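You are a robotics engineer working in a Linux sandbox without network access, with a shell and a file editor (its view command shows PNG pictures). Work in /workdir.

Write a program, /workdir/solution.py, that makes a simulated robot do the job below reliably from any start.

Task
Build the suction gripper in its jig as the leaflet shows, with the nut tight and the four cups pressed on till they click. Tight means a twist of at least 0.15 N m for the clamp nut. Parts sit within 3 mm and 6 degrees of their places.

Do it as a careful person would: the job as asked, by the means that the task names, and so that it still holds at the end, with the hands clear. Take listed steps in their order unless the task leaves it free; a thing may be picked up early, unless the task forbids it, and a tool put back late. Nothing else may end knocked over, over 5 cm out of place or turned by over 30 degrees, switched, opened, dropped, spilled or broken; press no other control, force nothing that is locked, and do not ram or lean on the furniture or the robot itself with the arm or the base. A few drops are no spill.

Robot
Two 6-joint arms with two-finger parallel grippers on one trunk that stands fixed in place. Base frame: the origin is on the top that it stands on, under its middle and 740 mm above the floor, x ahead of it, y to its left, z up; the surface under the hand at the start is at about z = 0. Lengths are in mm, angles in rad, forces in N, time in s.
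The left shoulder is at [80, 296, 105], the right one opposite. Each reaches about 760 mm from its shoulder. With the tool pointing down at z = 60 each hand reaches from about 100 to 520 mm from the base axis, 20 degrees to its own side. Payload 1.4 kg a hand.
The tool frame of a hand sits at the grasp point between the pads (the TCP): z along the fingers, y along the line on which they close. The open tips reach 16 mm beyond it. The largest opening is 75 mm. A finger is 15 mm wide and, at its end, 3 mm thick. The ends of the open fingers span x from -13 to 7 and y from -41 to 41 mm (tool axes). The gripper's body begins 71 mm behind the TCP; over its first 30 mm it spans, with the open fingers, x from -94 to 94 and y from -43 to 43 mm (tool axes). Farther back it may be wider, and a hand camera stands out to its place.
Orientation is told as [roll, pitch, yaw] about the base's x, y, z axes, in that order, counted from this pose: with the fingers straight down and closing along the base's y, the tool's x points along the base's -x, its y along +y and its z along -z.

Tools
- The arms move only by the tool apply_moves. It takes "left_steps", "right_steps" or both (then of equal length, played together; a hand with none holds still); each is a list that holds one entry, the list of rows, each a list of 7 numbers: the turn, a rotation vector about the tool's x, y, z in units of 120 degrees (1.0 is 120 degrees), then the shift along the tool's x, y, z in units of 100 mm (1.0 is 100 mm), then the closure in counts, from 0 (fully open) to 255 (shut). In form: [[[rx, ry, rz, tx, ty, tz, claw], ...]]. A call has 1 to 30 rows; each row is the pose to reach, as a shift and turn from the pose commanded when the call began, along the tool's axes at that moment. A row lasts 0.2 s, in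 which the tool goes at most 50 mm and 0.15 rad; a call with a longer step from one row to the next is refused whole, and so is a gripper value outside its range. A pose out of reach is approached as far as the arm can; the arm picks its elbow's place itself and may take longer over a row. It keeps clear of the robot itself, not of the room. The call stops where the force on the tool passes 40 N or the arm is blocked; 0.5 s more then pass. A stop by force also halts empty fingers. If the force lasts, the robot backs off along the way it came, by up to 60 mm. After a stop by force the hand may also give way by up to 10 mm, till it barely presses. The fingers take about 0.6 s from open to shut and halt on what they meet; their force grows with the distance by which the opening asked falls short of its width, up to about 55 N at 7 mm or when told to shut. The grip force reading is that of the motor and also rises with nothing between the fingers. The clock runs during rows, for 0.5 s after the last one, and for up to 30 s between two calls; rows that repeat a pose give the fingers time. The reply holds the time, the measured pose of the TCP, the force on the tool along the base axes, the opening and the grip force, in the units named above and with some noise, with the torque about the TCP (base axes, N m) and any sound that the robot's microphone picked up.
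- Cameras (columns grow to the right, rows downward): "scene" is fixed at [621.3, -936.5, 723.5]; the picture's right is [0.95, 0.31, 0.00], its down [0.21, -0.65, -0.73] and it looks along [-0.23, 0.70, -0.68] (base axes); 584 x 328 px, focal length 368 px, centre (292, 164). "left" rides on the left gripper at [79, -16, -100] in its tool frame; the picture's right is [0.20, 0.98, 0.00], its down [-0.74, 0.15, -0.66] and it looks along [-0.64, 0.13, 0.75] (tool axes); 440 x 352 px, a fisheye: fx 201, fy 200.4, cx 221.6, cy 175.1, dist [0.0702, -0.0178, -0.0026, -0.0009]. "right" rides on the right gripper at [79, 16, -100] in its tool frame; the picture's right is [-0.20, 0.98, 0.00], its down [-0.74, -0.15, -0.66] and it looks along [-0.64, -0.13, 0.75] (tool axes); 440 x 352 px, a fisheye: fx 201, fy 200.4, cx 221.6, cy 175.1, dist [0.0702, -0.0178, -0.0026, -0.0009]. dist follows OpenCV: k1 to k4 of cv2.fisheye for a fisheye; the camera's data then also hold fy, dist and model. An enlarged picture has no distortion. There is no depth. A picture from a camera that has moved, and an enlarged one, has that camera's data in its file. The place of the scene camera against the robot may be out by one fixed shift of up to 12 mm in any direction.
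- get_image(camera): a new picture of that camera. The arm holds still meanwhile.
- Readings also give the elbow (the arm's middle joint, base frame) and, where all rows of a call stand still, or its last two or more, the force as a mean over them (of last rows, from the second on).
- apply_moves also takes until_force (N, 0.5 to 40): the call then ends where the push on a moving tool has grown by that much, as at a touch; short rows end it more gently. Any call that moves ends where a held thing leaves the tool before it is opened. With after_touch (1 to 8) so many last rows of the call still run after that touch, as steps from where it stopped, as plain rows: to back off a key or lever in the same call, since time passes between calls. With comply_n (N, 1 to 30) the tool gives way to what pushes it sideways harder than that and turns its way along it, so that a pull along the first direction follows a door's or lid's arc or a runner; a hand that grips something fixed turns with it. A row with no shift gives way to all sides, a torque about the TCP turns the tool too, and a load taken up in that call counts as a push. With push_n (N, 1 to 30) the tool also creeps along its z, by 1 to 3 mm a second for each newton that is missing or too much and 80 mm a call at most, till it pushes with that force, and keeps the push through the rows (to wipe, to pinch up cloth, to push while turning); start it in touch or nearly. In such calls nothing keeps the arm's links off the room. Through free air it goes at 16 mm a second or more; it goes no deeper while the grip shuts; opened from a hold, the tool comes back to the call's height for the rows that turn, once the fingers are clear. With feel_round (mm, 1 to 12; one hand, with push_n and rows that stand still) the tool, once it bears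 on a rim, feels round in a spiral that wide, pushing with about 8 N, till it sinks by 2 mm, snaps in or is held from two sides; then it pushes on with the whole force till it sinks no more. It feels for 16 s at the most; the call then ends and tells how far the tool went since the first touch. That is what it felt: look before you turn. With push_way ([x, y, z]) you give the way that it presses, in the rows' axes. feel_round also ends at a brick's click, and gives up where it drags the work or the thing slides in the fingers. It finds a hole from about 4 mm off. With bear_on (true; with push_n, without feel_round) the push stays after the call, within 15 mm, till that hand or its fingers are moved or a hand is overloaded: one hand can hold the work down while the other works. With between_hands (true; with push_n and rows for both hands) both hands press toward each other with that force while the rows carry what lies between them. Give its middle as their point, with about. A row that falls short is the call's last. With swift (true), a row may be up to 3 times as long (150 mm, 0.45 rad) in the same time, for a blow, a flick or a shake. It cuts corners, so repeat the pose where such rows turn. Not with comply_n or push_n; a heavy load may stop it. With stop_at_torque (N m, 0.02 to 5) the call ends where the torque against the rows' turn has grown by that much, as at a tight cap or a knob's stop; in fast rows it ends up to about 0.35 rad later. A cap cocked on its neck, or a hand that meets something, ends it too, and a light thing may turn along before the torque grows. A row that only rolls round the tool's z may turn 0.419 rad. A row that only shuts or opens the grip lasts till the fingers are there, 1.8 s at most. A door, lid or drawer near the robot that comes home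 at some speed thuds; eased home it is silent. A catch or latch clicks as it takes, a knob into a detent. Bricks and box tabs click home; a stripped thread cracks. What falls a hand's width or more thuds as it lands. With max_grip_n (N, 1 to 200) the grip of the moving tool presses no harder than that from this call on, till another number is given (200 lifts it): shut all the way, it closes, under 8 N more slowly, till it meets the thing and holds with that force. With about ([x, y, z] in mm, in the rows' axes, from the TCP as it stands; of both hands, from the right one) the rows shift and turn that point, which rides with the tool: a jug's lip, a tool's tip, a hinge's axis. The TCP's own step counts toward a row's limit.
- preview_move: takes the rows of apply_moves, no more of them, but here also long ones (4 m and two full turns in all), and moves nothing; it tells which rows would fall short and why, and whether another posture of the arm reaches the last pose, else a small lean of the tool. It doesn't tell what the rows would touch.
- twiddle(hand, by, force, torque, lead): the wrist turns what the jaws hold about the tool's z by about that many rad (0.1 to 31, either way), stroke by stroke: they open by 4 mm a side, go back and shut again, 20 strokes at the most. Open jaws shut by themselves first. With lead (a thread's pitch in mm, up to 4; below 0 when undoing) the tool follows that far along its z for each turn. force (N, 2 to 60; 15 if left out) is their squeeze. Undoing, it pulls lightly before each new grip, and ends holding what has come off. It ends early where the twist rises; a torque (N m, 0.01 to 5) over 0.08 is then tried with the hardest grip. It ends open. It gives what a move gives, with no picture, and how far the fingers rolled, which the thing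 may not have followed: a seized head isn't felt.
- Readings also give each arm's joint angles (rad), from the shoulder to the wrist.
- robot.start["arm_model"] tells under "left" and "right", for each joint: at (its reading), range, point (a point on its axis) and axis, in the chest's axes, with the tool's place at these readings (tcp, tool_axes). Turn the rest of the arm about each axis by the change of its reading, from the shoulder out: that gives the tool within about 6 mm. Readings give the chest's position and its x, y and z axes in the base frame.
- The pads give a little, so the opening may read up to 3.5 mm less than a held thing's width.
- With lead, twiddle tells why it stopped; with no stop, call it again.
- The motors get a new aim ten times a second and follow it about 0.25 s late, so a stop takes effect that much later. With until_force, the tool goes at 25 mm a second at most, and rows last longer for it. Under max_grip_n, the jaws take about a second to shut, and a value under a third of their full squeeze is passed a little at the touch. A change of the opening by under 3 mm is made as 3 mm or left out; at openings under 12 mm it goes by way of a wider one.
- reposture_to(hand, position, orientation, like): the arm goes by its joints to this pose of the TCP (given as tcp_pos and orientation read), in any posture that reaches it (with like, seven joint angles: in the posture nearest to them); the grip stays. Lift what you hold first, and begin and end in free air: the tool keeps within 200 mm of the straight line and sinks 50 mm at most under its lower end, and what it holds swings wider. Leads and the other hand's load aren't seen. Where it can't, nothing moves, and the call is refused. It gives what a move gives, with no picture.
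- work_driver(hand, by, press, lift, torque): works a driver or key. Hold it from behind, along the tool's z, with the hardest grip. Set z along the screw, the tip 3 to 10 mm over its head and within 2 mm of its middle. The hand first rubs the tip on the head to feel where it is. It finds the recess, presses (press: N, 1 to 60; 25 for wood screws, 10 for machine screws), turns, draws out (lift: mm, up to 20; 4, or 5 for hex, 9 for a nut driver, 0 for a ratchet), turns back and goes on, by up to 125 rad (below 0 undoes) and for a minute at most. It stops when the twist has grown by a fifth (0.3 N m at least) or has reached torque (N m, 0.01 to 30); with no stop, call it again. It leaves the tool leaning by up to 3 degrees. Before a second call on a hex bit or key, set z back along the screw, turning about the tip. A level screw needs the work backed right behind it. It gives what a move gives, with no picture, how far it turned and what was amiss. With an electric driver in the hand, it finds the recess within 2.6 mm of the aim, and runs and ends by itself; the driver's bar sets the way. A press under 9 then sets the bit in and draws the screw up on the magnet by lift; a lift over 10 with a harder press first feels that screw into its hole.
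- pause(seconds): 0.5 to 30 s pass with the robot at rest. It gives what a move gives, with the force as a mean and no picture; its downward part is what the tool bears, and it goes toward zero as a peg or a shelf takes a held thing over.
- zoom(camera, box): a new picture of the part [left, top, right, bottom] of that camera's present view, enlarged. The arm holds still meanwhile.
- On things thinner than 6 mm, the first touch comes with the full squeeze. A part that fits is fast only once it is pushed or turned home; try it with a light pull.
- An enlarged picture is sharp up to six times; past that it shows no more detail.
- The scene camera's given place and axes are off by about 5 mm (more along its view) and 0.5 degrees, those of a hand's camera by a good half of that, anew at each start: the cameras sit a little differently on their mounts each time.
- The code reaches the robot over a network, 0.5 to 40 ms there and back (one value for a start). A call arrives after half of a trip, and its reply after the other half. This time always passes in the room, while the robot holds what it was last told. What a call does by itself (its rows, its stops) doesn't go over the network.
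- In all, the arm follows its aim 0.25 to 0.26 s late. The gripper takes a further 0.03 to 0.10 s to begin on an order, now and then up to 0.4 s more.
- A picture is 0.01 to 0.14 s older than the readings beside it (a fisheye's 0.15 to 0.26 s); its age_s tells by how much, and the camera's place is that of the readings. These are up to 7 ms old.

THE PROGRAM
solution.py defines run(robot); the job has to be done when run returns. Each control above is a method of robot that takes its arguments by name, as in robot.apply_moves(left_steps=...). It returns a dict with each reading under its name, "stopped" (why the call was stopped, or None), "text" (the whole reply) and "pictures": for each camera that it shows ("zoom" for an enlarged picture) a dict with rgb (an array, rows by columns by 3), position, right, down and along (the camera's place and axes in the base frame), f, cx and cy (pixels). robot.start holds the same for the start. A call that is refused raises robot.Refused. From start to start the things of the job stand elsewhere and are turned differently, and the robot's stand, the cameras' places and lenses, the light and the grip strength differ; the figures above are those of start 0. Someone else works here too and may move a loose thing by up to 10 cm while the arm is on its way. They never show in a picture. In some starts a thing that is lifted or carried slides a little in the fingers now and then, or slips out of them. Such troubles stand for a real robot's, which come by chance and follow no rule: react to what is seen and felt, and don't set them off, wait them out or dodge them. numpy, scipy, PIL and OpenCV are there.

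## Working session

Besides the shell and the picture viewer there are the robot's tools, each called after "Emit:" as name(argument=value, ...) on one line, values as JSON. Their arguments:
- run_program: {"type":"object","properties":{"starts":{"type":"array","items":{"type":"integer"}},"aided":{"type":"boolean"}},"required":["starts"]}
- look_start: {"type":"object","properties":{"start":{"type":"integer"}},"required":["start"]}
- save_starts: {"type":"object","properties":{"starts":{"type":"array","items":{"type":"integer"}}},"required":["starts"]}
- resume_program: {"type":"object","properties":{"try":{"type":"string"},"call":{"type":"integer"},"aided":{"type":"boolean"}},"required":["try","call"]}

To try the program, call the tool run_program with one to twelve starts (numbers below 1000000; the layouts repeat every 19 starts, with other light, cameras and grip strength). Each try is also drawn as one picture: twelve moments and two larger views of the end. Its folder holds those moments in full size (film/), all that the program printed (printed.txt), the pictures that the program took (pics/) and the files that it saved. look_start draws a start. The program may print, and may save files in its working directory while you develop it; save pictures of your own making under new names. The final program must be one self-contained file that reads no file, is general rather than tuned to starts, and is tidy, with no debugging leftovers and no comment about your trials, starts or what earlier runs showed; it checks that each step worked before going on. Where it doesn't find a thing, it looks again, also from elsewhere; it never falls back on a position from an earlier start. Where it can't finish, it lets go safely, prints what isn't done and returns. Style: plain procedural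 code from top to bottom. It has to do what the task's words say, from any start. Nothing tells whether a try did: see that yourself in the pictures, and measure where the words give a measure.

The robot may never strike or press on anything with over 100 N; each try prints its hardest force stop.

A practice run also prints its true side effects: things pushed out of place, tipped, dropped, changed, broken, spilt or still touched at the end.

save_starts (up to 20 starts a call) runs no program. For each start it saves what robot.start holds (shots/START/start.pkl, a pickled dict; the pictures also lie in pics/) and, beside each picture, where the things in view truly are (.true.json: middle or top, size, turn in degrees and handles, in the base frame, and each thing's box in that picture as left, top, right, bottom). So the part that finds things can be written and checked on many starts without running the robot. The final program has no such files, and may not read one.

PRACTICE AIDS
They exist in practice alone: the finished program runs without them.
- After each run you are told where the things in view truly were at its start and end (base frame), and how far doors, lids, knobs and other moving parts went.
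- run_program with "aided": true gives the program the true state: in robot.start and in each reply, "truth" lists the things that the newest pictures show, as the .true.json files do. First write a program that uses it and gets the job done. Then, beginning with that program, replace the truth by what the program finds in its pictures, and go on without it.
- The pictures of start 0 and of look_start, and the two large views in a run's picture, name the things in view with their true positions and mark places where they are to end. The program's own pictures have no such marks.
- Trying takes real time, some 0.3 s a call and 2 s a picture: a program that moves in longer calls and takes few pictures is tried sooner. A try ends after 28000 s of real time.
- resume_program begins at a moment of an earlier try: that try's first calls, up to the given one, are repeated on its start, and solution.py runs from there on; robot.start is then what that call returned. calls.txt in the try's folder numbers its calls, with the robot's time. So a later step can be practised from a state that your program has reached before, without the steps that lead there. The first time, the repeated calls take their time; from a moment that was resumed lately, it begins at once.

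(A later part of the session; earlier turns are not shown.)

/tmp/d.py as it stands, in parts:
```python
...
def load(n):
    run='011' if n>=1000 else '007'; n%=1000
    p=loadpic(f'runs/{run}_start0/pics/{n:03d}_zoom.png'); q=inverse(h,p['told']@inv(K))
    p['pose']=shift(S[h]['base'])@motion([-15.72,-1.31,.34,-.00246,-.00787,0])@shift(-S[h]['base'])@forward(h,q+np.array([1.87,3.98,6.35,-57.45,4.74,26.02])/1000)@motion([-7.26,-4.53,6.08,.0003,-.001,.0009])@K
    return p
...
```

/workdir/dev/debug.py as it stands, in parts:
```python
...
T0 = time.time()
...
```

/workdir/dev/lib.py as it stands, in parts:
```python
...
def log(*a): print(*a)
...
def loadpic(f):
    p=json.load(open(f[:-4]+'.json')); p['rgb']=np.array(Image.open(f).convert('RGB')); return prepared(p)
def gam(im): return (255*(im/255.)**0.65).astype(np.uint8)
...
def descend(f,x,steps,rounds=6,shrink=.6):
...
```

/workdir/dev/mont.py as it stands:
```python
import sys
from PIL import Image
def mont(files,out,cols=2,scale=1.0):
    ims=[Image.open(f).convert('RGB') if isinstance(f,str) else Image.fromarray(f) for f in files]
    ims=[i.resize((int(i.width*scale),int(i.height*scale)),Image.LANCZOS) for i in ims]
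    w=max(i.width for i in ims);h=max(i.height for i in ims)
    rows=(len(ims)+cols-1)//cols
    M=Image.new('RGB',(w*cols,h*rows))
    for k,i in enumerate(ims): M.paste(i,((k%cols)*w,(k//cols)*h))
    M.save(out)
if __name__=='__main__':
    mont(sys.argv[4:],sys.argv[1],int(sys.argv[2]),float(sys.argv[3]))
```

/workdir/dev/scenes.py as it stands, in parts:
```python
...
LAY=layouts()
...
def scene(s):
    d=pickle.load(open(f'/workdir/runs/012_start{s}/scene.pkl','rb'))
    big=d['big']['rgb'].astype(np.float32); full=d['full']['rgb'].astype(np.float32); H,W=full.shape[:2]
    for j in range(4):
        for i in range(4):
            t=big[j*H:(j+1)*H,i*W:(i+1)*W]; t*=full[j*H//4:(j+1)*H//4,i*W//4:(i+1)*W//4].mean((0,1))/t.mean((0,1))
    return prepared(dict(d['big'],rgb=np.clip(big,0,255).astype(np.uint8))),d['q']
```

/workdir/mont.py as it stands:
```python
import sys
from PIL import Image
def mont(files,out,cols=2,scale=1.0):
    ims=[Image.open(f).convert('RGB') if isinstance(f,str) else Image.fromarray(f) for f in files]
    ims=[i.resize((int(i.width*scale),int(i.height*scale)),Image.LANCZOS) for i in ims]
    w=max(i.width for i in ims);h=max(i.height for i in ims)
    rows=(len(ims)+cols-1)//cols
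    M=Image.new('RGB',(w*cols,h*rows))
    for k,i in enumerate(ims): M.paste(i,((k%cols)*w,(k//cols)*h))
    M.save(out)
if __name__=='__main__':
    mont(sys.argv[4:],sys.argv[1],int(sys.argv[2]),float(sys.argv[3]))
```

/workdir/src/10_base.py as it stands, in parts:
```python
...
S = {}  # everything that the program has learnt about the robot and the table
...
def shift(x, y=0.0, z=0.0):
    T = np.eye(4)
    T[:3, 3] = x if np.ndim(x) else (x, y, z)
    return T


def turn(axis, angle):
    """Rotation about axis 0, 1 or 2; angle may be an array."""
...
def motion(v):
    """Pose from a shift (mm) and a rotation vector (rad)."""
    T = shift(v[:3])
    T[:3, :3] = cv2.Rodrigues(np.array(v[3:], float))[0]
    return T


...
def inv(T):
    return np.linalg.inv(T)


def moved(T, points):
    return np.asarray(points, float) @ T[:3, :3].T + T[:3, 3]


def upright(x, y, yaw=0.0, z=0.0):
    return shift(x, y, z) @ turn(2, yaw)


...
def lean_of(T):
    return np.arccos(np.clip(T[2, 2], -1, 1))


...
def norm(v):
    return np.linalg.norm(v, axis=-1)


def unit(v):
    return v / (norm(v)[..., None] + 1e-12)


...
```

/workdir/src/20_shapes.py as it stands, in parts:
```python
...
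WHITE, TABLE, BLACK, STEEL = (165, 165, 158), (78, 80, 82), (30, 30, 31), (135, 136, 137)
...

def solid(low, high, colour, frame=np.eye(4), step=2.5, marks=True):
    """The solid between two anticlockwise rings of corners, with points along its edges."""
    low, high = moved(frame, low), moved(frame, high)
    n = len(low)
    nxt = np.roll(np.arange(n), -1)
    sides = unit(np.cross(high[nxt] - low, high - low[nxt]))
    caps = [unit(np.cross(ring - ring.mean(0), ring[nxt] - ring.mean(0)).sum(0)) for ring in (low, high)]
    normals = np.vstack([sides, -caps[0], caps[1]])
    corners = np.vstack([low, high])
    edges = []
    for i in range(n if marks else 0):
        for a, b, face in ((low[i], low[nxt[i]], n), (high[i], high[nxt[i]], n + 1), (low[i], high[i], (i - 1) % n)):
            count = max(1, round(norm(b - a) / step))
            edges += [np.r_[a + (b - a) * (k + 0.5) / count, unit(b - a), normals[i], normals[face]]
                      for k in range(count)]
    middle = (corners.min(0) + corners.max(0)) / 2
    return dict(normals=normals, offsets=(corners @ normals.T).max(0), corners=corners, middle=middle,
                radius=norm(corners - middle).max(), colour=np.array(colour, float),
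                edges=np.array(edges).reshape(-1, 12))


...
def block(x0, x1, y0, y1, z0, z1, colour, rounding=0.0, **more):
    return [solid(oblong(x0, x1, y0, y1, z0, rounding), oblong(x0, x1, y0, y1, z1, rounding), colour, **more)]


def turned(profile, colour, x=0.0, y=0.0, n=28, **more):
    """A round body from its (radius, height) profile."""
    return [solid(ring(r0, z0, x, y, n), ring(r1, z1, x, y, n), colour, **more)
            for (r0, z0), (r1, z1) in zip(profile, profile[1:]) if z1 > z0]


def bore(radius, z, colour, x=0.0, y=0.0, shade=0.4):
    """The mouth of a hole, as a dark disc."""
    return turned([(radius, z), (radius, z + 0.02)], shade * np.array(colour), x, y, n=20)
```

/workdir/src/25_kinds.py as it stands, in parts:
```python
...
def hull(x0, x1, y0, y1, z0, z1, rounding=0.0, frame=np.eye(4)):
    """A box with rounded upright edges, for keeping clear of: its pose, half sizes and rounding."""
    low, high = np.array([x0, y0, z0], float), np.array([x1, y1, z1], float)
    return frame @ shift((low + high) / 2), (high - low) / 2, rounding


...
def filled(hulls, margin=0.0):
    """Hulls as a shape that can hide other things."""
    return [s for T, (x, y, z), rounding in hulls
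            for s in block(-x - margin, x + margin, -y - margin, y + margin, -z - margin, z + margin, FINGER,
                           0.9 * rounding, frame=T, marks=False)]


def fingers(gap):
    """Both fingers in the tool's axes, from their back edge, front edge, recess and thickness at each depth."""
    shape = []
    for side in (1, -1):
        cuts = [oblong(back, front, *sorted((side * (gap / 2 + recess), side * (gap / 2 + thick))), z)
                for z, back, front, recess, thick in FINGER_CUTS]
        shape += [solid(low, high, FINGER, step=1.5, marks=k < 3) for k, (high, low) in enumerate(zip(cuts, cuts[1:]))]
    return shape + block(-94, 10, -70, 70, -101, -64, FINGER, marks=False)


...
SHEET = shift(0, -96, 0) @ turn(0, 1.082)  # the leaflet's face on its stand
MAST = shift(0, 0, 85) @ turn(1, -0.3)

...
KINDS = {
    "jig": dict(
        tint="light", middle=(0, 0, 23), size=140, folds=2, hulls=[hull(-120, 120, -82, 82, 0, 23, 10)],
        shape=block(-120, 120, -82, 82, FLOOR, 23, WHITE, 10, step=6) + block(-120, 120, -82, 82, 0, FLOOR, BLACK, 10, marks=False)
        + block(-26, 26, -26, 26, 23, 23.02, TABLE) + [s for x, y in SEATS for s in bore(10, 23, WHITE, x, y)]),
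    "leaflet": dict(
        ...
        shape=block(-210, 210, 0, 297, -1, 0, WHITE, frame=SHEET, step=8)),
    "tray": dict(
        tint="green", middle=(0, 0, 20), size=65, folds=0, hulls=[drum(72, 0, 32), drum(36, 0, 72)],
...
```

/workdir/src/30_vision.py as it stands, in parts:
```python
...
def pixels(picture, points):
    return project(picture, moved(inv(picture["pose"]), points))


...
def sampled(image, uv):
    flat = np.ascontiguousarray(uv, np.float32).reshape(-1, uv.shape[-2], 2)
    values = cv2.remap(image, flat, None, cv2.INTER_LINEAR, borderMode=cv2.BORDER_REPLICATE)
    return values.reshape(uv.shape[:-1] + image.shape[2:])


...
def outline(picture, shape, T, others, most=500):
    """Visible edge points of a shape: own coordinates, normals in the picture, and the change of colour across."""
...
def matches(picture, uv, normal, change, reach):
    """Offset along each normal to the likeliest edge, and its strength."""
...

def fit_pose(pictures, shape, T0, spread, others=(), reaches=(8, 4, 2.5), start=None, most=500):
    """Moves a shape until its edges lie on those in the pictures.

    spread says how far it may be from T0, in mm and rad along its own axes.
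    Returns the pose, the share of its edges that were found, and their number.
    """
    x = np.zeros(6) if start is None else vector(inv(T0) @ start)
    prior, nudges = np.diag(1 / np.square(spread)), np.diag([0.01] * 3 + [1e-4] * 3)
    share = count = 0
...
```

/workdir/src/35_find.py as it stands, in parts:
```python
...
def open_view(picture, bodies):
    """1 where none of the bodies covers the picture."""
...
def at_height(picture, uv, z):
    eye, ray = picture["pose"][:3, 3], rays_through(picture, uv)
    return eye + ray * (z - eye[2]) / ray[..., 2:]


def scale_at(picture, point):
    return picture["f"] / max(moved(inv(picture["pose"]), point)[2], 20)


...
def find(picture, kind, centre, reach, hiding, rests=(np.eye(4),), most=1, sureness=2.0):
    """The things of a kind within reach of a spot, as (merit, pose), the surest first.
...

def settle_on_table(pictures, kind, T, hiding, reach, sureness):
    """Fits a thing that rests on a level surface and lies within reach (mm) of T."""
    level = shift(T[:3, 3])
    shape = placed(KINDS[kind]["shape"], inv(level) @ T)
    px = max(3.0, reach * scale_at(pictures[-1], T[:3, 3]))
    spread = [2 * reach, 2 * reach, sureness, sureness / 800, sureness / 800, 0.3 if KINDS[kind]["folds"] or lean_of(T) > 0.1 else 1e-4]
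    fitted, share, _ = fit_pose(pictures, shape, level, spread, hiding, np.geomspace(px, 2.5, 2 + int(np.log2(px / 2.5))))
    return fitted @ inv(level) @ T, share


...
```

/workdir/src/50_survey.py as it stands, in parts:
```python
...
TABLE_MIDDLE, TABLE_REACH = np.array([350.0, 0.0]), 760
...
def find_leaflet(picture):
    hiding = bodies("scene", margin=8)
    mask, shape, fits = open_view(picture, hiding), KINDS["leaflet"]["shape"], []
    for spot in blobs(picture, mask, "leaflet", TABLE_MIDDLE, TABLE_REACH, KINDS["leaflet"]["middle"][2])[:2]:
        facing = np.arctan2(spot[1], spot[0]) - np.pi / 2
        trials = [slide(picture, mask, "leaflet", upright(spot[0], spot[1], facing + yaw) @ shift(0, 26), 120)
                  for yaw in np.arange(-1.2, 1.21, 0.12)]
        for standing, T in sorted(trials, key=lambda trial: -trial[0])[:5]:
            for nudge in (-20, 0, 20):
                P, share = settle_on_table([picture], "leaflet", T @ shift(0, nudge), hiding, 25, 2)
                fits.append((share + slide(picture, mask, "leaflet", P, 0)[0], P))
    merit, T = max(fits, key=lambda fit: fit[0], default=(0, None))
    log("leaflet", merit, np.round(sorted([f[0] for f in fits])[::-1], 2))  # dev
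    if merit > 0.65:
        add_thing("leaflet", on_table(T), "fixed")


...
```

View /tmp/m2.jpg

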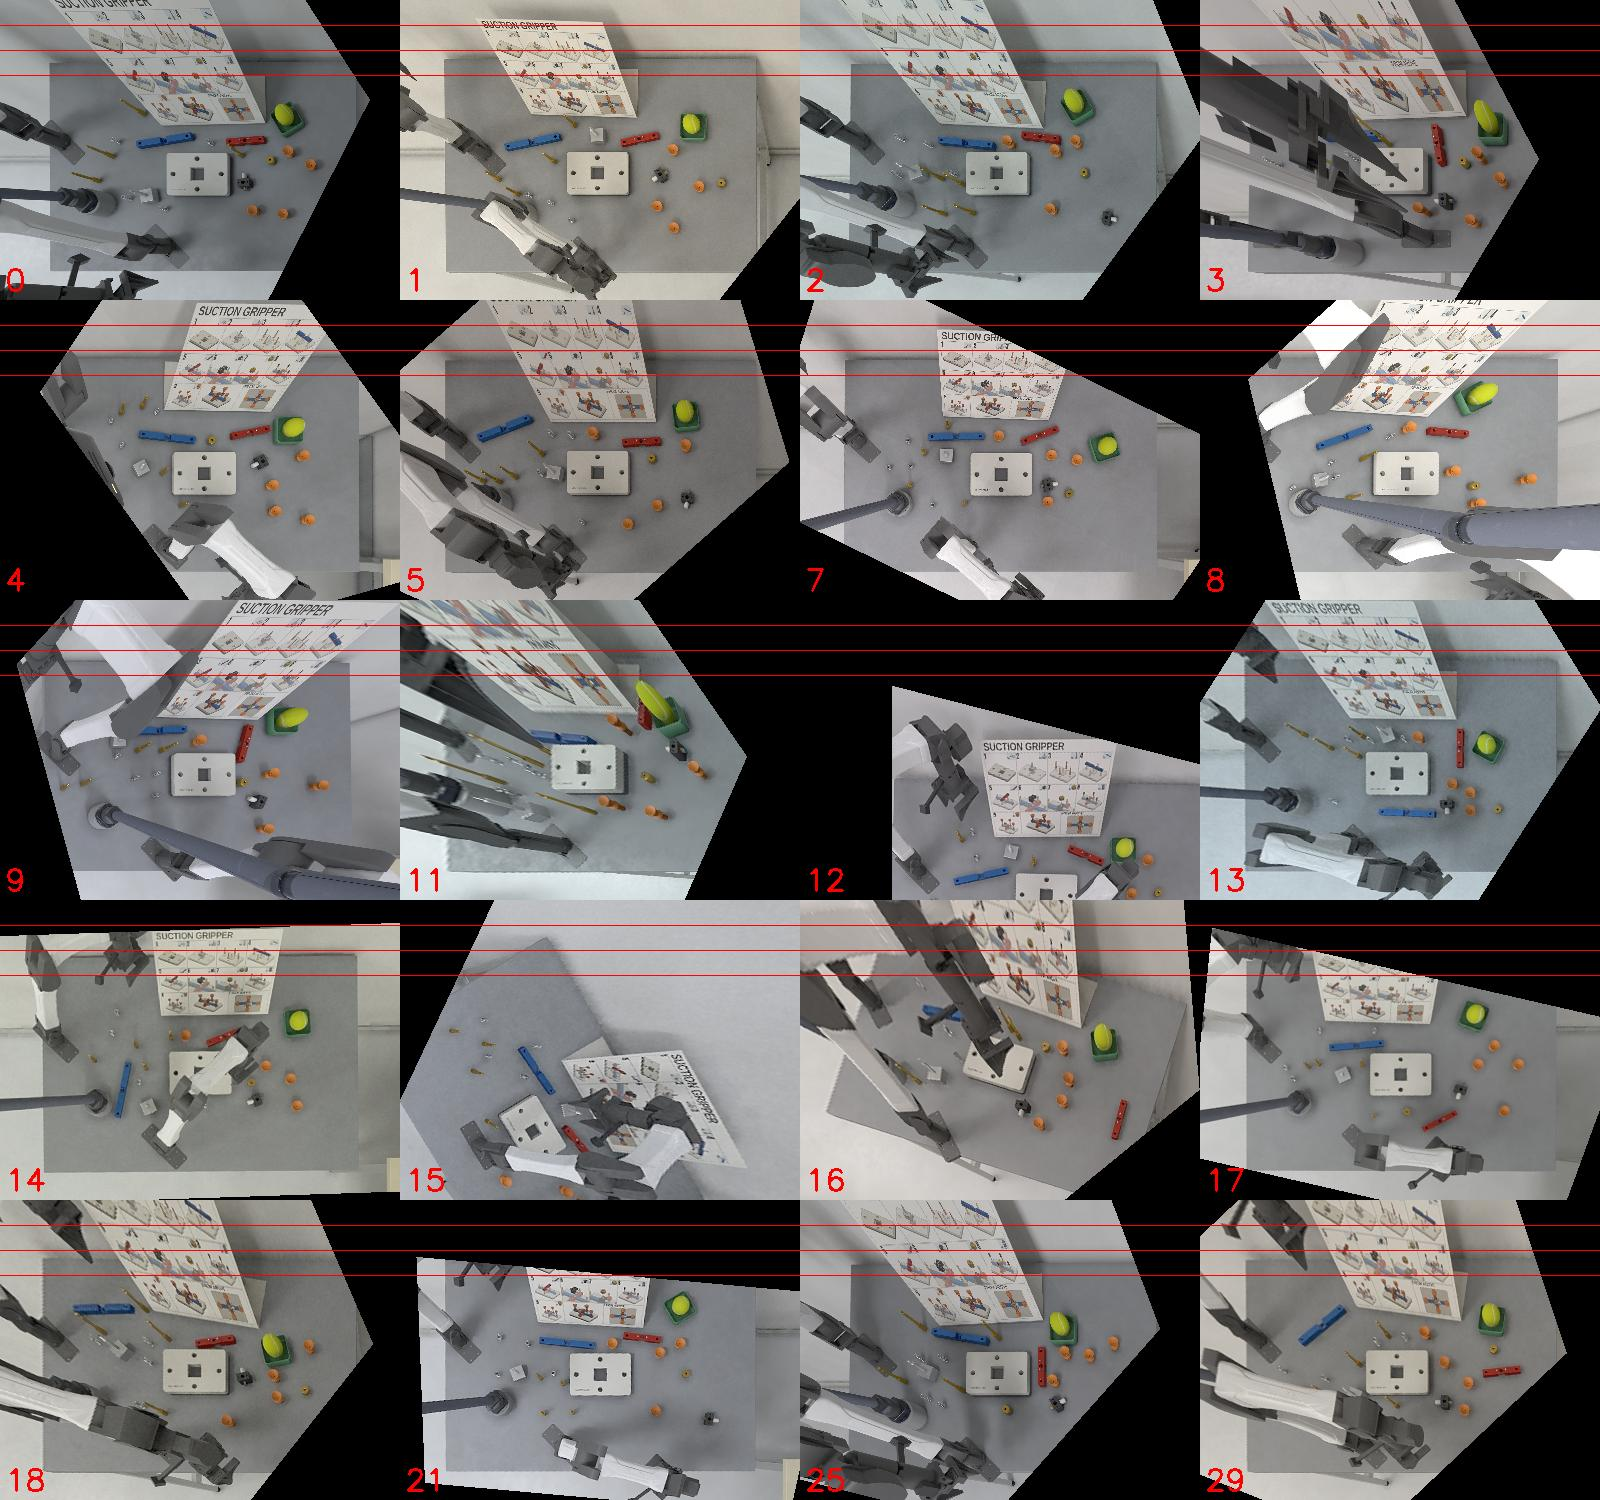

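```bash
cd /workdir && ls runs/014_start0/ | tr '\n' ' '; python3 mont.py /tmp/a.jpg 4 1.0 runs/014_start0/v003[6-9]*.jpg runs/014_start0/v004*.jpg runs/014_start0/v005*.jpg runs/014_start7/v0047*.jpg  runs/014_start7/v0055_lens.jpg
```

```text
calls.txt film film.png label0_0.png label0_3.png label1_0.png label1_3.png label2_0.png label2_3.png log.txt pics printed.txt solution.py state_0105.pkl v0025_jig.jpg v0027_jig.jpg v0029_jig.jpg v0031_jig.jpg v0033_jig.jpg v0033_lens.jpg v0036_jig.jpg v0038_jig.jpg v0040_jig.jpg v0042_jig.jpg v0044_jig.jpg v0046_jig.jpg v0048_jig.jpg v0050_jig.jpg v0052_jig.jpg v0052_lens.jpg 
```

View /tmp/a.jpg

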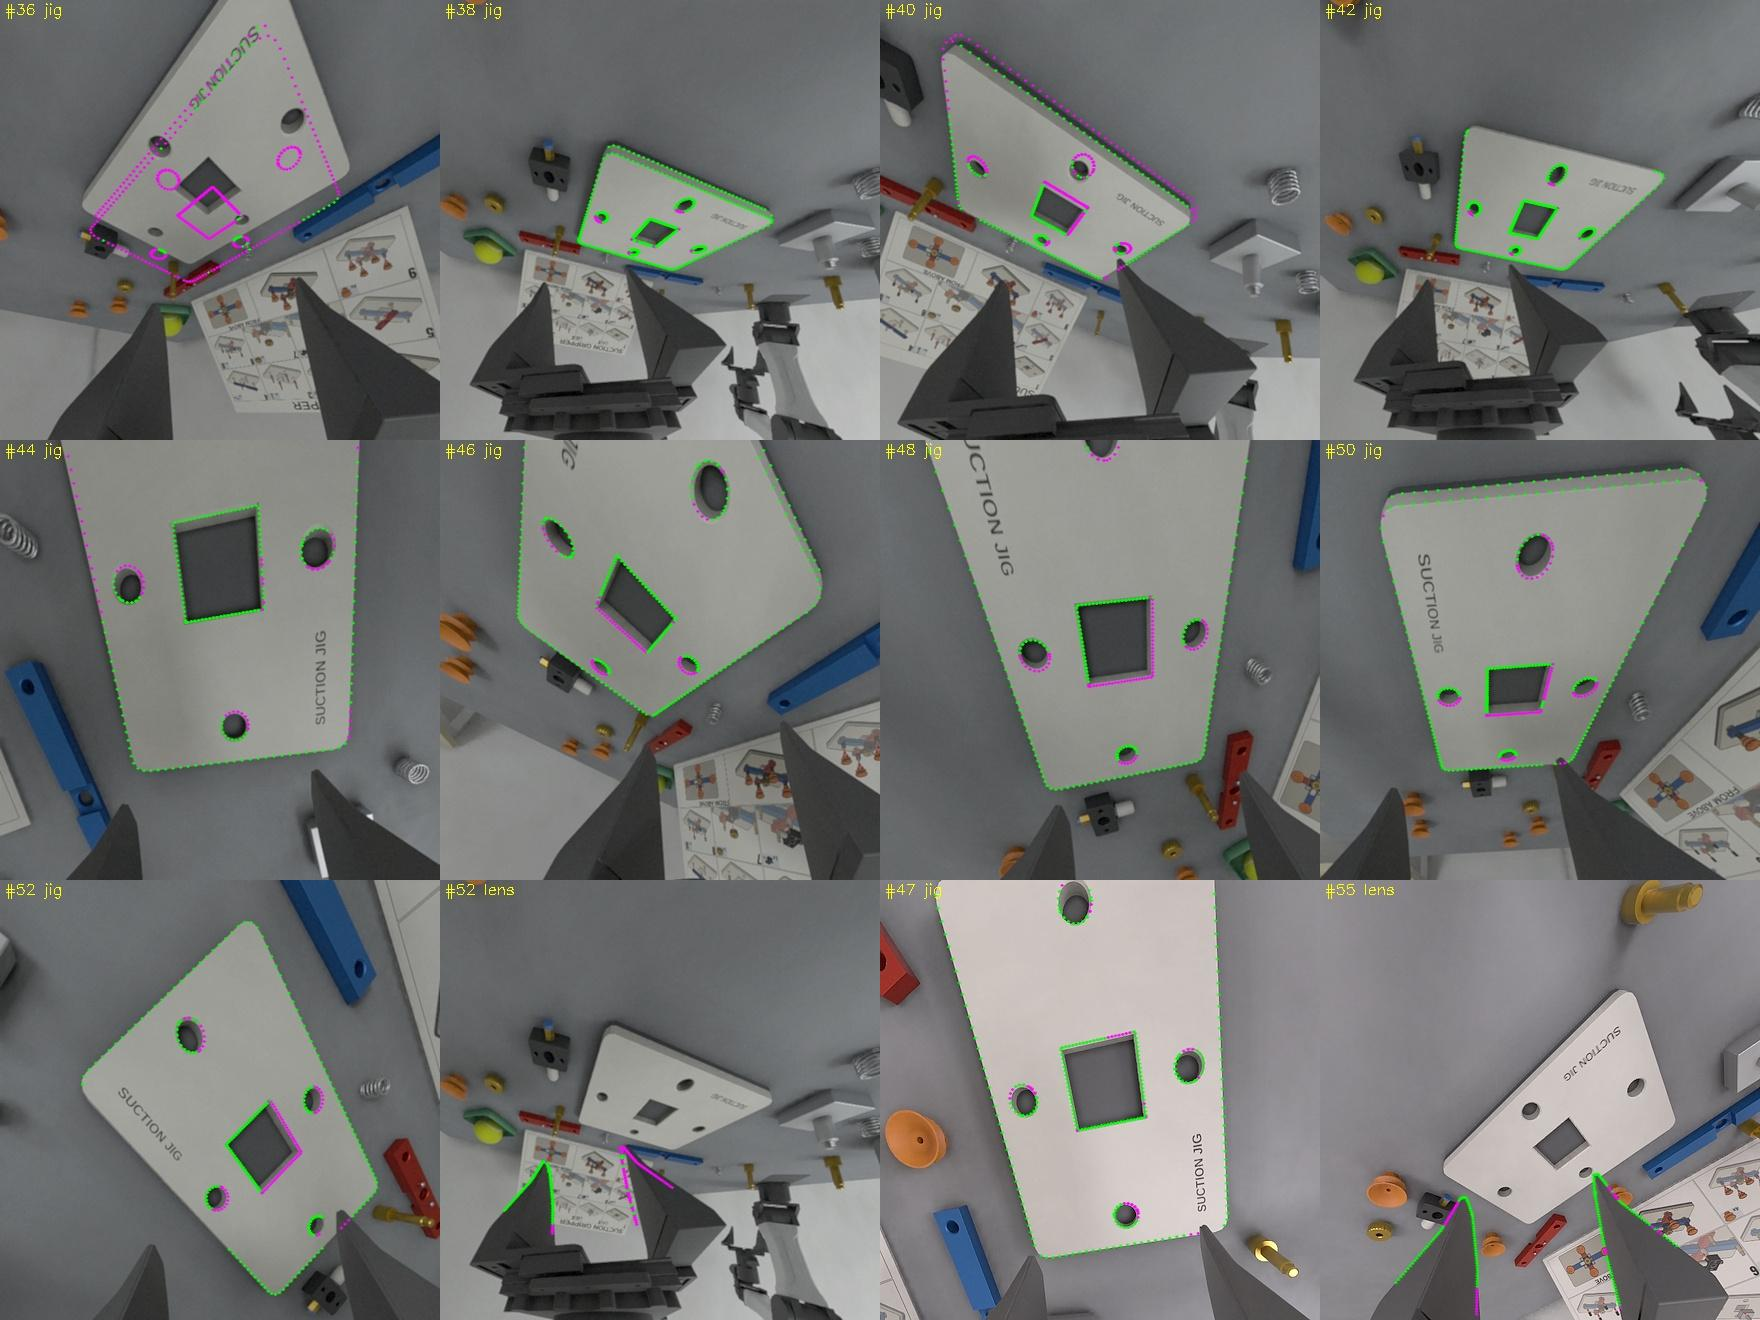

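```bash
cd /workdir && ls runs/011_start0/pics | grep png | tr '\n' ' '; python3 mont.py /tmp/a.jpg 6 0.6 $(ls runs/011_start0/pics/*zoom*.png | head -30)
```

```text
000_left.png 000_right.png 000_scene.png 005_right.png 006_zoom.png 008_right.png 009_zoom.png 011_right.png 012_zoom.png 016_right.png 017_zoom.png 019_right.png 020_zoom.png 023_right.png 024_zoom.png 026_right.png 027_zoom.png 031_right.png 032_zoom.png 034_right.png 035_zoom.png 038_right.png 039_zoom.png 042_right.png 043_zoom.png 046_right.png 047_zoom.png 
```

View /tmp/a.jpg

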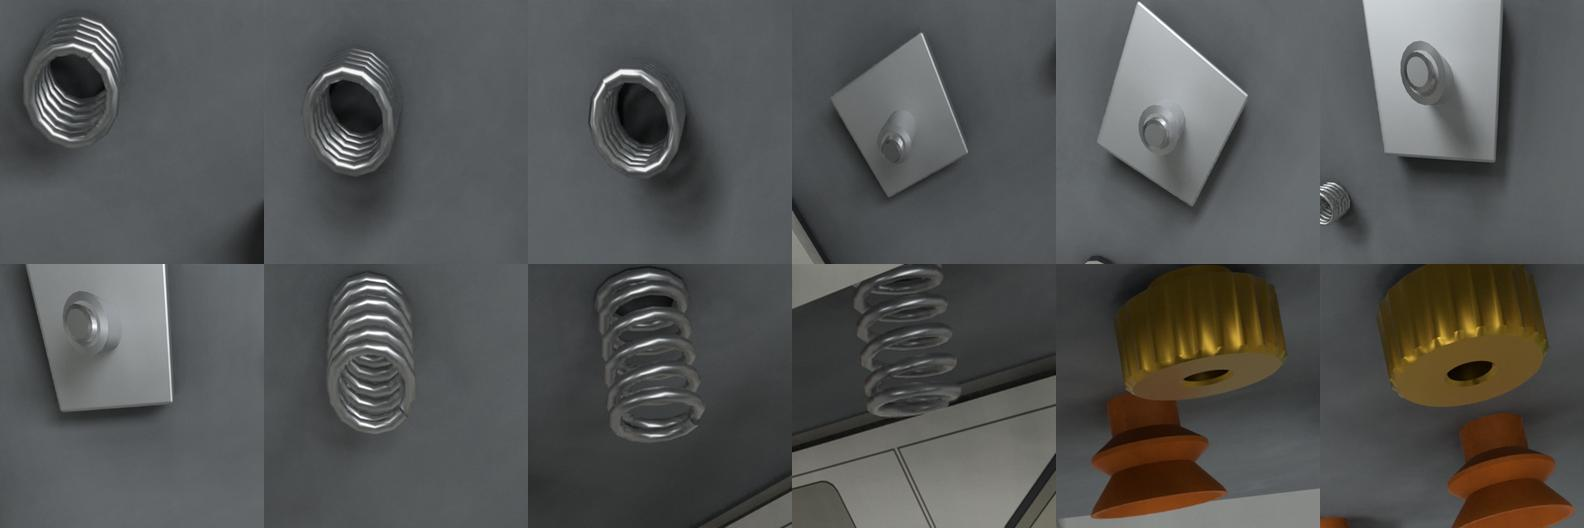

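```bash
cd /workdir && cat > /tmp/s1.py <<'E'
exec(open('/workdir/dev/lib.py').read())
P=[loadpic(f'/workdir/runs/011_start0/pics/{n:03d}_zoom.png') for n in (32,35,39)]
def coil(act,flat,hand,z0=1,z1=23,r=7):
    t=np.arange(-flat,act+flat+.01,1/24); a=hand*2*np.pi*t
    return np.c_[r*np.cos(a),r*np.sin(a),z0+(z1-z0)*np.clip(t/act,0,1)]
ims=[]
for p in P:
    c=at_height(p,np.array([[175,145],[145,135],[185,110]][len(ims)],float),12)
    s=scale_at(p,c); L=np.log(p['planes'][...,0]+4); R=cv2.GaussianBlur(L,(0,0),.5*s)-cv2.GaussianBlur(L,(0,0),1.5*s)
    up=unit(unit(p['pose'][:3,3]-c)+[0,0,1.])*.6
    res=[]
    for act in (3.5,4,4.25,4.5,5):
      for flat in (.5,.75,1):
        for hand in (1,-1):
            C=coil(act,flat,hand)
            def sc(v):
                q=moved(upright(v[0],v[1],v[3],v[2]),C)+up
                return -sampled(R,pixels(p,q)).mean()
            ray=unit(c-p['pose'][:3,3])
            g=[[*(c-[0,0,12]+ray*d+[dx,dy,0]),ph] for d in (-15,0,15) for dx in range(-6,7,2) for dy in range(-6,7,2) for ph in np.arange(0,6.2,.8)]
            g=np.array(g); Q=(turn(2,g[:,3])[:,:3,:3]@C.T).transpose(0,2,1)+g[:,None,:3]+up
            v=sampled(R,pixels(p,Q)).mean(1)
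            x,b=min([descend(sc,g[i],[1,1,1,.3],5) for i in np.argsort(-v)[:3]],key=lambda r:r[1])
            res.append((round(-float(b),3),act,flat,hand,x))
    res.sort(key=lambda r:-r[0]); print(s); [print(r) for r in res[:5]]
    _,act,flat,hand,x=res[0]; im=cv2.resize(gam(p['rgb']),None,fx=2,fy=2)
    for u in pixels(p,moved(upright(x[0],x[1],x[3],x[2]),coil(act,flat,hand))+up): cv2.circle(im,tuple((2*u+.5).round().astype(int)),2,(255,0,0),-1)
    ims.append(im[:640,100:600])
mont(ims,'/tmp/a.jpg',3)
E
python3 /tmp/s1.py
```

```text
9.131004229727044
(0.075, 3.5, 0.5, 1, array([ 476.26, -143.06,    0.13,    2.14]))
(0.074, 4, 1, 1, array([ 476.26, -143.02,    1.14,    1.4 ]))
(0.072, 3.5, 0.75, 1, array([ 476.26, -142.95,   -1.  ,    0.98]))
(0.072, 4, 0.5, 1, array([ 476.26, -143.08,   -0.64,    5.66]))
(0.069, 4, 0.75, 1, array([ 476.26, -143.04,   -1.13,    5.44]))
10.82267247215075
(0.112, 4, 1, 1, array([ 487.04, -138.02,   -8.8 ,    2.98]))
(0.107, 4, 0.5, 1, array([ 486.74, -138.12,   -8.8 ,    2.88]))
(0.106, 3.5, 0.5, 1, array([ 486.98, -137.99,   -8.8 ,    4.25]))
(0.105, 4, 0.75, 1, array([ 486.4 , -138.12,   -8.8 ,    2.4 ]))
(0.1, 4.25, 1, 1, array([ 486.91, -138.05,   -8.8 ,    2.03]))
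12.165126756677651
(0.058, 4.25, 0.5, 1, array([ 470.21, -142.49,   -5.42,   -0.08]))
(0.055, 4.5, 0.5, 1, array([ 469.59, -142.58,   -5.29,    5.41]))
(0.053, 4.5, 0.75, 1, array([ 474.57, -141.49,   -5.29,    1.81]))
(0.051, 3.5, 1, -1, array([ 441.72, -156.77,    5.29,    2.93]))
(0.047, 4.25, 0.75, 1, array([ 469.04, -142.75,   -5.42,    5.67]))
```

View /tmp/a.jpg

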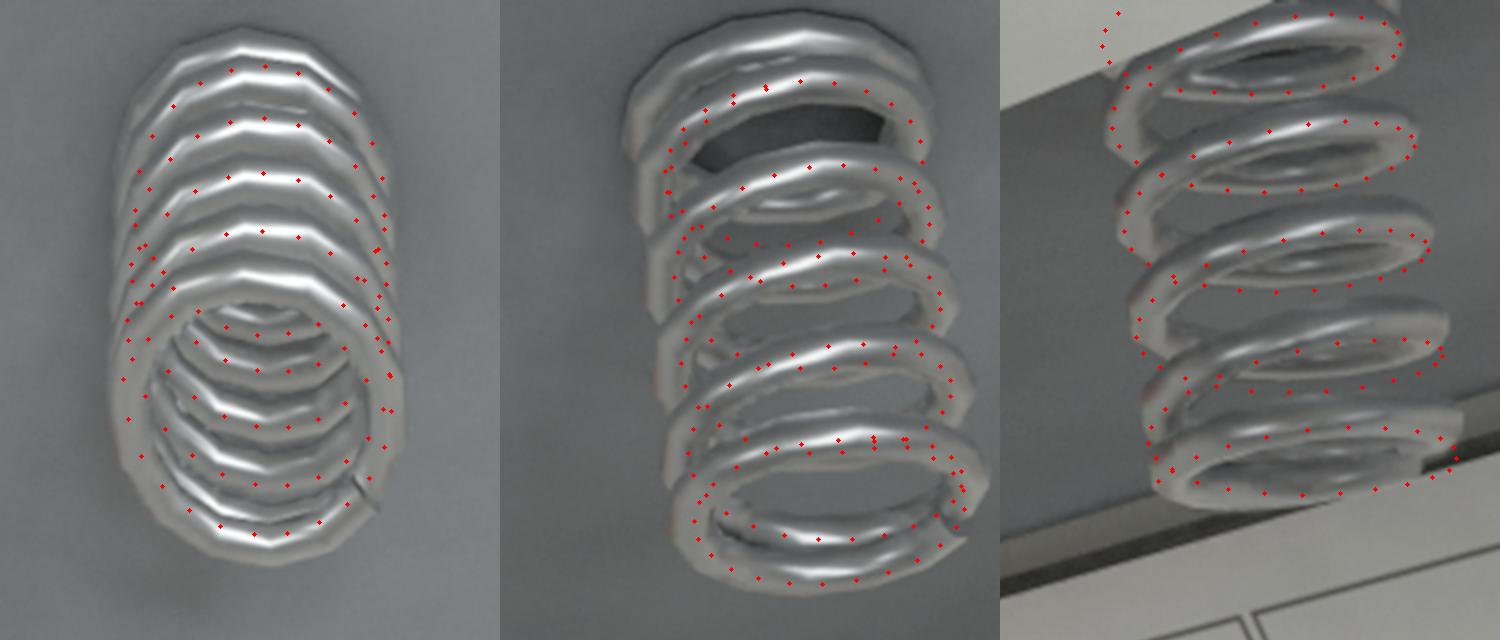

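```bash
cd /workdir && cat > /tmp/s1.py <<'E'
exec(open('/workdir/dev/lib.py').read())
P=[loadpic(f'/workdir/runs/011_start0/pics/{n:03d}_zoom.png') for n in (32,35,39)]
def coil(total,end,rise,z0=1,z1=23,r=7):
    t=np.linspace(0,total,150); a=2*np.pi*(t-total)
    return np.c_[r*np.cos(a),r*np.sin(a),np.interp(t,[0,end,total-end,total],[z0,z0+rise,z1-rise,z1])]
ims=[]
for p in P[:2]:
    c=at_height(p,np.array([[175,145],[145,135],[185,110]][len(ims)],float),12)
    s=scale_at(p,c); L=np.log(p['planes'][...,0]+4); R=cv2.GaussianBlur(L,(0,0),.5*s)-cv2.GaussianBlur(L,(0,0),1.5*s)
    up=unit(unit(p['pose'][:3,3]-c)+[0,0,1.])*.7
    res=[]
    for par in itertools.product((5,5.5,6),(.5,.75,1),(0,1,2)):
            C=coil(*par)
            def sc(v):
                q=moved(upright(v[0],v[1],v[3],v[2]),C)+up
                return -sampled(R,pixels(p,q)).mean()
            ray=unit(c-p['pose'][:3,3])
            g=[[*(c-[0,0,12]+ray*d+[dx,dy,0]),ph] for d in (-24,-16,-8,0,8) for dx in range(-6,7,1) for dy in range(-6,7,1) for ph in np.arange(0,6.2,.5)]
            g=np.array(g); Q=(turn(2,g[:,3])[:,:3,:3]@C.T).transpose(0,2,1)+g[:,None,:3]+up
            v=sampled(R,pixels(p,Q)).mean(1)
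            x,b=min([descend(sc,g[i],[1,1,1,.3],5) for i in np.argsort(-v)[:6]],key=lambda r:r[1])
            res.append((round(-float(b),3),par,x))
    res.sort(key=lambda r:-r[0]); print(s); [print(r) for r in res[:6]]
    _,par,x=res[0]; im=cv2.resize(gam(p['rgb']),None,fx=2,fy=2)
    for u in pixels(p,moved(upright(x[0],x[1],x[3],x[2]),coil(*par))+up): cv2.circle(im,tuple((2*u+.5).round().astype(int)),2,(255,0,0),-1)
    ims.append(im[:640,100:600])
mont(ims,'/tmp/a.jpg',2,.7)
E
python3 /tmp/s1.py
```

```text
9.131004229727044
(0.087, (5, 0.75, 0), array([ 477.26, -142.88,    0.22,    0.11]))
(0.086, (6, 1, 0), array([ 477.26, -142.93,    0.  ,    2.95]))
(0.083, (5, 0.5, 0), array([ 477.26, -142.92,    0.22,    0.1 ]))
(0.083, (5.5, 1, 0), array([ 477.26, -142.93,    0.  ,    1.42]))
(0.079, (5, 0.75, 1), array([ 477.26, -142.88,    0.46,    6.62]))
(0.078, (5.5, 0.75, 0), array([ 477.26, -142.93,    0.  ,    1.34]))
10.82267247215075
(0.111, (6, 1, 0), array([ 478.88, -137.98,   -4.69,    0.61]))
(0.108, (5.5, 0.75, 0), array([ 478.75, -137.98,   -4.69,    5.2 ]))
(0.106, (5, 0.5, 0), array([ 478.24, -137.98,   -4.69,    3.06]))
(0.103, (5, 0.75, 1), array([ 481.39, -137.9 ,   -4.69,    6.08]))
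(0.098, (5.5, 0.5, 0), array([ 472.88, -137.53,    0.  ,    5.65]))
(0.098, (5.5, 1, 1), array([ 481.1 , -137.85,   -4.69,    1.02]))
```

```bash
cd /workdir && python3 - <<'E'
import re
def sub(f,a,b,n=1):
    t=open(f).read(); assert t.count(a)>=1,(f,a); open(f,'w').write(t.replace(a,b) if n==0 else t.replace(a,b,n))
f='src/20_shapes.py'
sub(f,'''def solid(low, high, colour, frame=np.eye(4), step=2.5, marks=True):
    """The solid between two anticlockwise rings of corners, with points along its edges."""''','''def solid(low, high, colour, frame=np.eye(4), step=2.5, marks=3):
    """The solid between two anticlockwise rings of corners, with points along its edges.

    marks says which edges count: none (0), those of the lower ring (1), or all (3).
    """''')
sub(f,'''    for i in range(n if marks else 0):
        for a, b, face in ((low[i], low[nxt[i]], n), (high[i], high[nxt[i]], n + 1), (low[i], high[i], (i - 1) % n)):''','''    for i in range(n):
        for a, b, face in ((low[i], low[nxt[i]], n), (high[i], high[nxt[i]], n + 1), (low[i], high[i], (i - 1) % n))[:marks]:''')
sub(f,'''    """The mouth of a hole, as a dark disc."""
    return turned([(radius, z), (radius, z + 0.02)], shade * np.array(colour), x, y, n=20)''','''    """The mouth of a hole, as a dark disc; only its near rim makes a sharp edge."""
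    return turned([(radius, z), (radius, z + 0.02)], shade * np.array(colour), x, y, n=20, marks=1, step=1.5)''')
f='src/25_kinds.py'
sub(f,'marks=False','marks=0',0)
sub(f,'marks=k < 3','marks=3 * (k < 3)')
sub(f,'block(-26, 26, -26, 26, 23, 23.02, TABLE)','block(-26, 26, -26, 26, 23, 23.02, TABLE, marks=1)')
sub(f,'''    "tray": dict(''','''    "wall": dict(hulls=[hull(-2000, 2000, 0, 900, -800, 1500)], shape=[]),
    "tray": dict(''')
sub(f,'''MAST = shift''','''COIL = np.array([[7 * np.cos(2 * np.pi * t), 7 * np.sin(2 * np.pi * t), 1 + 5.5 * np.clip(t, 0, 4)] for t in np.arange(-0.5, 5, 0.05)])
MAST = shift''')
f='src/30_vision.py'
t=open(f).read(); i=t.index('def fit_pose')
t=t[:i]+'''def fit_pose(pictures, shape, T0, spread, others=(), reaches=(8, 4, 2.5), frame=None, start=np.zeros(6), most=500):
    """Moves a shape until its edges lie on those in the pictures.

    spread says how far it may be from T0, in mm and rad along the axes of frame (its own, if none is given).
    Returns the pose, the share of its edges that were found, their number, and the pose's covariance.
    """
    frame = T0 if frame is None else frame
    x, rest = np.array(start, float), inv(frame) @ T0
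    prior, nudges = np.diag(1 / np.square(spread)), np.diag([0.01] * 3 + [1e-4] * 3)
    share, count, stiffness = 0.0, 0, prior
    for reach in reaches:
        T, found = frame @ motion(x) @ rest, []
        for picture in pictures:
            points, normal, change = outline(picture, shape, T, others, most)
            if len(points):
                uv = pixels(picture, moved(T, points))
                offset, strength = matches(picture, uv, normal, change, reach)
                found.append((picture, points, normal, np.sum(uv * normal, 1) + offset, strength))
        if not found:
            return T, 0.0, 0, inv(prior)
        strength = np.concatenate([f[4] for f in found])
        trust = np.clip((strength - 1) / 3, 0, 1)

        def misses(v):
            P = frame @ motion(v) @ rest
            return np.concatenate([np.sum(pixels(f[0], moved(P, f[1])) * f[2], 1) - f[3] for f in found])

        for scale in np.geomspace(0.6 * reach, max(0.15 * reach, 0.5), 4):
            miss = misses(x)
            J = np.array([(misses(x + nudge) - miss) / nudge.sum() for nudge in nudges])
            weight = trust / (1 + (miss / scale) ** 2) ** 2 / (2 * scale) ** 2
            stiffness = (J * weight) @ J.T + prior
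            x = x - np.linalg.solve(stiffness, (J * weight) @ miss + prior @ x)
        good = (np.abs(misses(x)) < 0.48 * reach) & (strength > 1.8)
        share, count = good.mean(), int(good.sum())
    return frame @ motion(x) @ rest, share, count, inv(stiffness)


def fit_coil(picture, T0, spread, others, frame):
    """Moves a spring until its wire lies on the bright ridges of a picture; returns its pose and how well it fits."""
    eye, middle = picture["pose"][:3, 3], moved(T0, [0, 0, 12])
    blur = max(0.5 * scale_at(picture, middle), 0.5)
    light = np.log(picture["planes"][..., 0] + 4)
    ridges = np.tanh((cv2.GaussianBlur(light, (0, 0), blur) - cv2.GaussianBlur(light, (0, 0), 3 * blur)) / 0.08)
    mask, gleam = open_view(picture, others), 0.7 * unit(unit(eye - middle) + [0, 0, 1])
    sizes = np.r_[spread, 2]
    x = S["dice"].uniform(-1.6, 1.6, (3000, 7)) * sizes
    for narrow in (0.8, 0.5, 0.3, 0.15):
        own = COIL @ (inv(frame) @ T0 @ turn(2, x[:, 6]))[:, :3, :3].transpose(0, 2, 1) + (inv(frame) @ T0)[:3, 3]
        own = own @ Rotation.from_rotvec(x[:, 3:6]).as_matrix().transpose(0, 2, 1) + x[:, None, :3]
        uv = pixels(picture, moved(frame, own) + gleam)
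        seen = sampled(mask, uv)
        merit = (sampled(ridges, uv) * seen).sum(1) / np.maximum(seen.sum(1), 50)
        order = np.argsort(0.004 * np.square(x / sizes)[:, :6].sum(1) - merit)
        best, share = x[order[0]], merit[order[0]]
        x = np.repeat(x[order[:25]], 24, 0)
        x[1:] += narrow * S["dice"].normal(size=x[1:].shape) * np.minimum(sizes, [1, 1, 1, 0.06, 0.06, 0.06, 0.5])
    return frame @ motion(best[:6]) @ inv(frame) @ T0 @ turn(2, best[6]), share


def fit_kind(picture, kind, T0, spread, others, reach, frame):
    """Fits a thing whose edges lie within reach (mm) of where they are at T0; returns its pose and how well it fits."""
    if kind == "spring":
        return fit_coil(picture, T0, spread, others, frame)
    scale = scale_at(picture, moved(T0, KINDS[kind]["middle"]))
    last = max(2.5, 0.6 * scale)
    first = max(1.2 * last, reach * scale)
    return fit_pose([picture], KINDS[kind]["shape"], T0, spread, others, np.geomspace(first, last, 2 + int(np.log2(first / last))), frame)[:2]
'''
open(f,'w').write(t)
f='src/35_find.py'
t=open(f).read(); i=t.index('def settle_on_table')
t=t[:i]+'''def settle_on_table(picture, kind, T, hiding, reach, sureness):
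    """Fits a thing that rests on a level surface and lies within reach (mm) of T."""
    spread = [2 * reach, 2 * reach, sureness, sureness / 800, sureness / 800, 0.3 if KINDS[kind]["folds"] or lean_of(T) > 0.1 else 1e-4]
    return fit_kind(picture, kind, T, spread, hiding, reach, shift(moved(T, KINDS[kind]["middle"])))
'''
t=t.replace('settle_on_table([picture]','settle_on_table(picture')
open(f,'w').write(t)
sub('src/50_survey.py','settle_on_table([picture]','settle_on_table(picture')
E
cat > /tmp/s2.py <<'E'
exec(open('/workdir/dev/lib.py').read()); exec(open('/workdir/dev/scenes.py').read())
S['dice']=np.random.default_rng(0); JJ=pickle.load(open('/workdir/dev/jigs.pkl','rb'))
for s in (0,1,2,3,4,5,25,7,8,9):
    p=scene(s)[0]; t0=time.time()
    tr=[t['centre'][:2] for t in LAY[s%19] if 'spring' in t['name']]
    f=find(p,'spring',TABLE_MIDDLE,500,[(filled(KINDS['leaflet']['hulls'],20),JJ[s]@shift(-30,330,0)),(filled(KINDS['jig']['hulls'],2),JJ[s])],most=4,sureness=3)
    print(s,round(time.time()-t0,1),len(tr),[(round(float(a),2),round(float(b),2),int(min(norm(np.array(tr)-T[:2,3])))) for a,b,T in f])
E
python3 /tmp/s2.py
```

```text
0 3.1 4 [(0.57, 0.41, 13), (0.53, 0.42, 9), (0.42, 0.43, 14), (0.35, 0.37, 14), (0.25, 0.54, 193), (0.25, 0.51, 81), (0.16, 0.41, 145), (0.1, 0.41, 40)]
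1 2.4 3 [(0.51, 0.31, 9), (0.47, 0.33, 98), (0.45, 0.32, 11), (0.28, 0.41, 85), (0.22, 0.38, 73), (0.21, 0.41, 181), (0.2, 0.27, 246), (0.14, 0.28, 39), (0.11, 0.27, 155), (0.1, 0.29, 309)]
2 2.2 4 [(0.49, 0.33, 9), (0.36, 0.33, 10), (0.3, 0.33, 11), (0.29, 0.31, 213), (0.28, 0.35, 20), (0.2, 0.48, 169), (0.18, 0.37, 42), (0.17, 0.35, 225), (0.16, 0.46, 142)]
3 2.5 4 [(0.36, 0.32, 264), (0.33, 0.26, 468), (0.31, 0.3, 449), (0.26, 0.4, 307), (0.24, 0.5, 12), (0.22, 0.31, 232), (0.18, 0.39, 182), (0.12, 0.25, 344), (0.05, 0.27, 163)]
4 2.0 4 [(0.6, 0.34, 6), (0.5, 0.36, 6), (0.32, 0.33, 167), (0.13, 0.43, 210), (0.13, 0.42, 86)]
5 2.9 4 [(0.56, 0.34, 13), (0.54, 0.35, 11), (0.52, 0.35, 12), (0.51, 0.31, 13), (0.25, 0.49, 222), (0.24, 0.47, 155), (0.23, 0.44, 100), (0.19, 0.39, 165), (0.14, 0.3, 28)]
25 5.2 4 [(0.48, 0.36, 24), (0.47, 0.45, 17), (0.4, 0.39, 22), (0.36, 0.41, 21), (0.3, 0.39, 466), (0.27, 0.32, 516), (0.24, 0.32, 66), (0.22, 0.49, 159), (0.18, 0.45, 44), (0.17, 0.39, 141), (0.15, 0.34, 148), (0.13, 0.29, 60)]
7 3.4 2 [(0.55, 0.34, 235), (0.41, 0.38, 6), (0.39, 0.37, 93), (0.38, 0.38, 8), (0.37, 0.34, 324), (0.26, 0.38, 115), (0.25, 0.3, 160), (0.25, 0.3, 175), (0.23, 0.28, 142), (0.2, 0.4, 75), (0.18, 0.29, 475), (0.17, 0.31, 86)]
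8 3.3 4 [(0.58, 0.41, 8), (0.56, 0.42, 10), (0.53, 0.41, 8), (0.5, 0.43, 10), (0.26, 0.28, 376), (0.23, 0.36, 343), (0.22, 0.43, 90), (0.2, 0.46, 115), (0.19, 0.34, 250), (0.19, 0.35, 405)]
9 2.8 4 [(0.52, 0.4, 14), (0.51, 0.4, 12), (0.5, 0.36, 10), (0.5, 0.37, 9), (0.22, 0.48, 114), (0.2, 0.41, 215), (0.18, 0.48, 120), (0.17, 0.51, 234), (0.09, 0.48, 155)]
```

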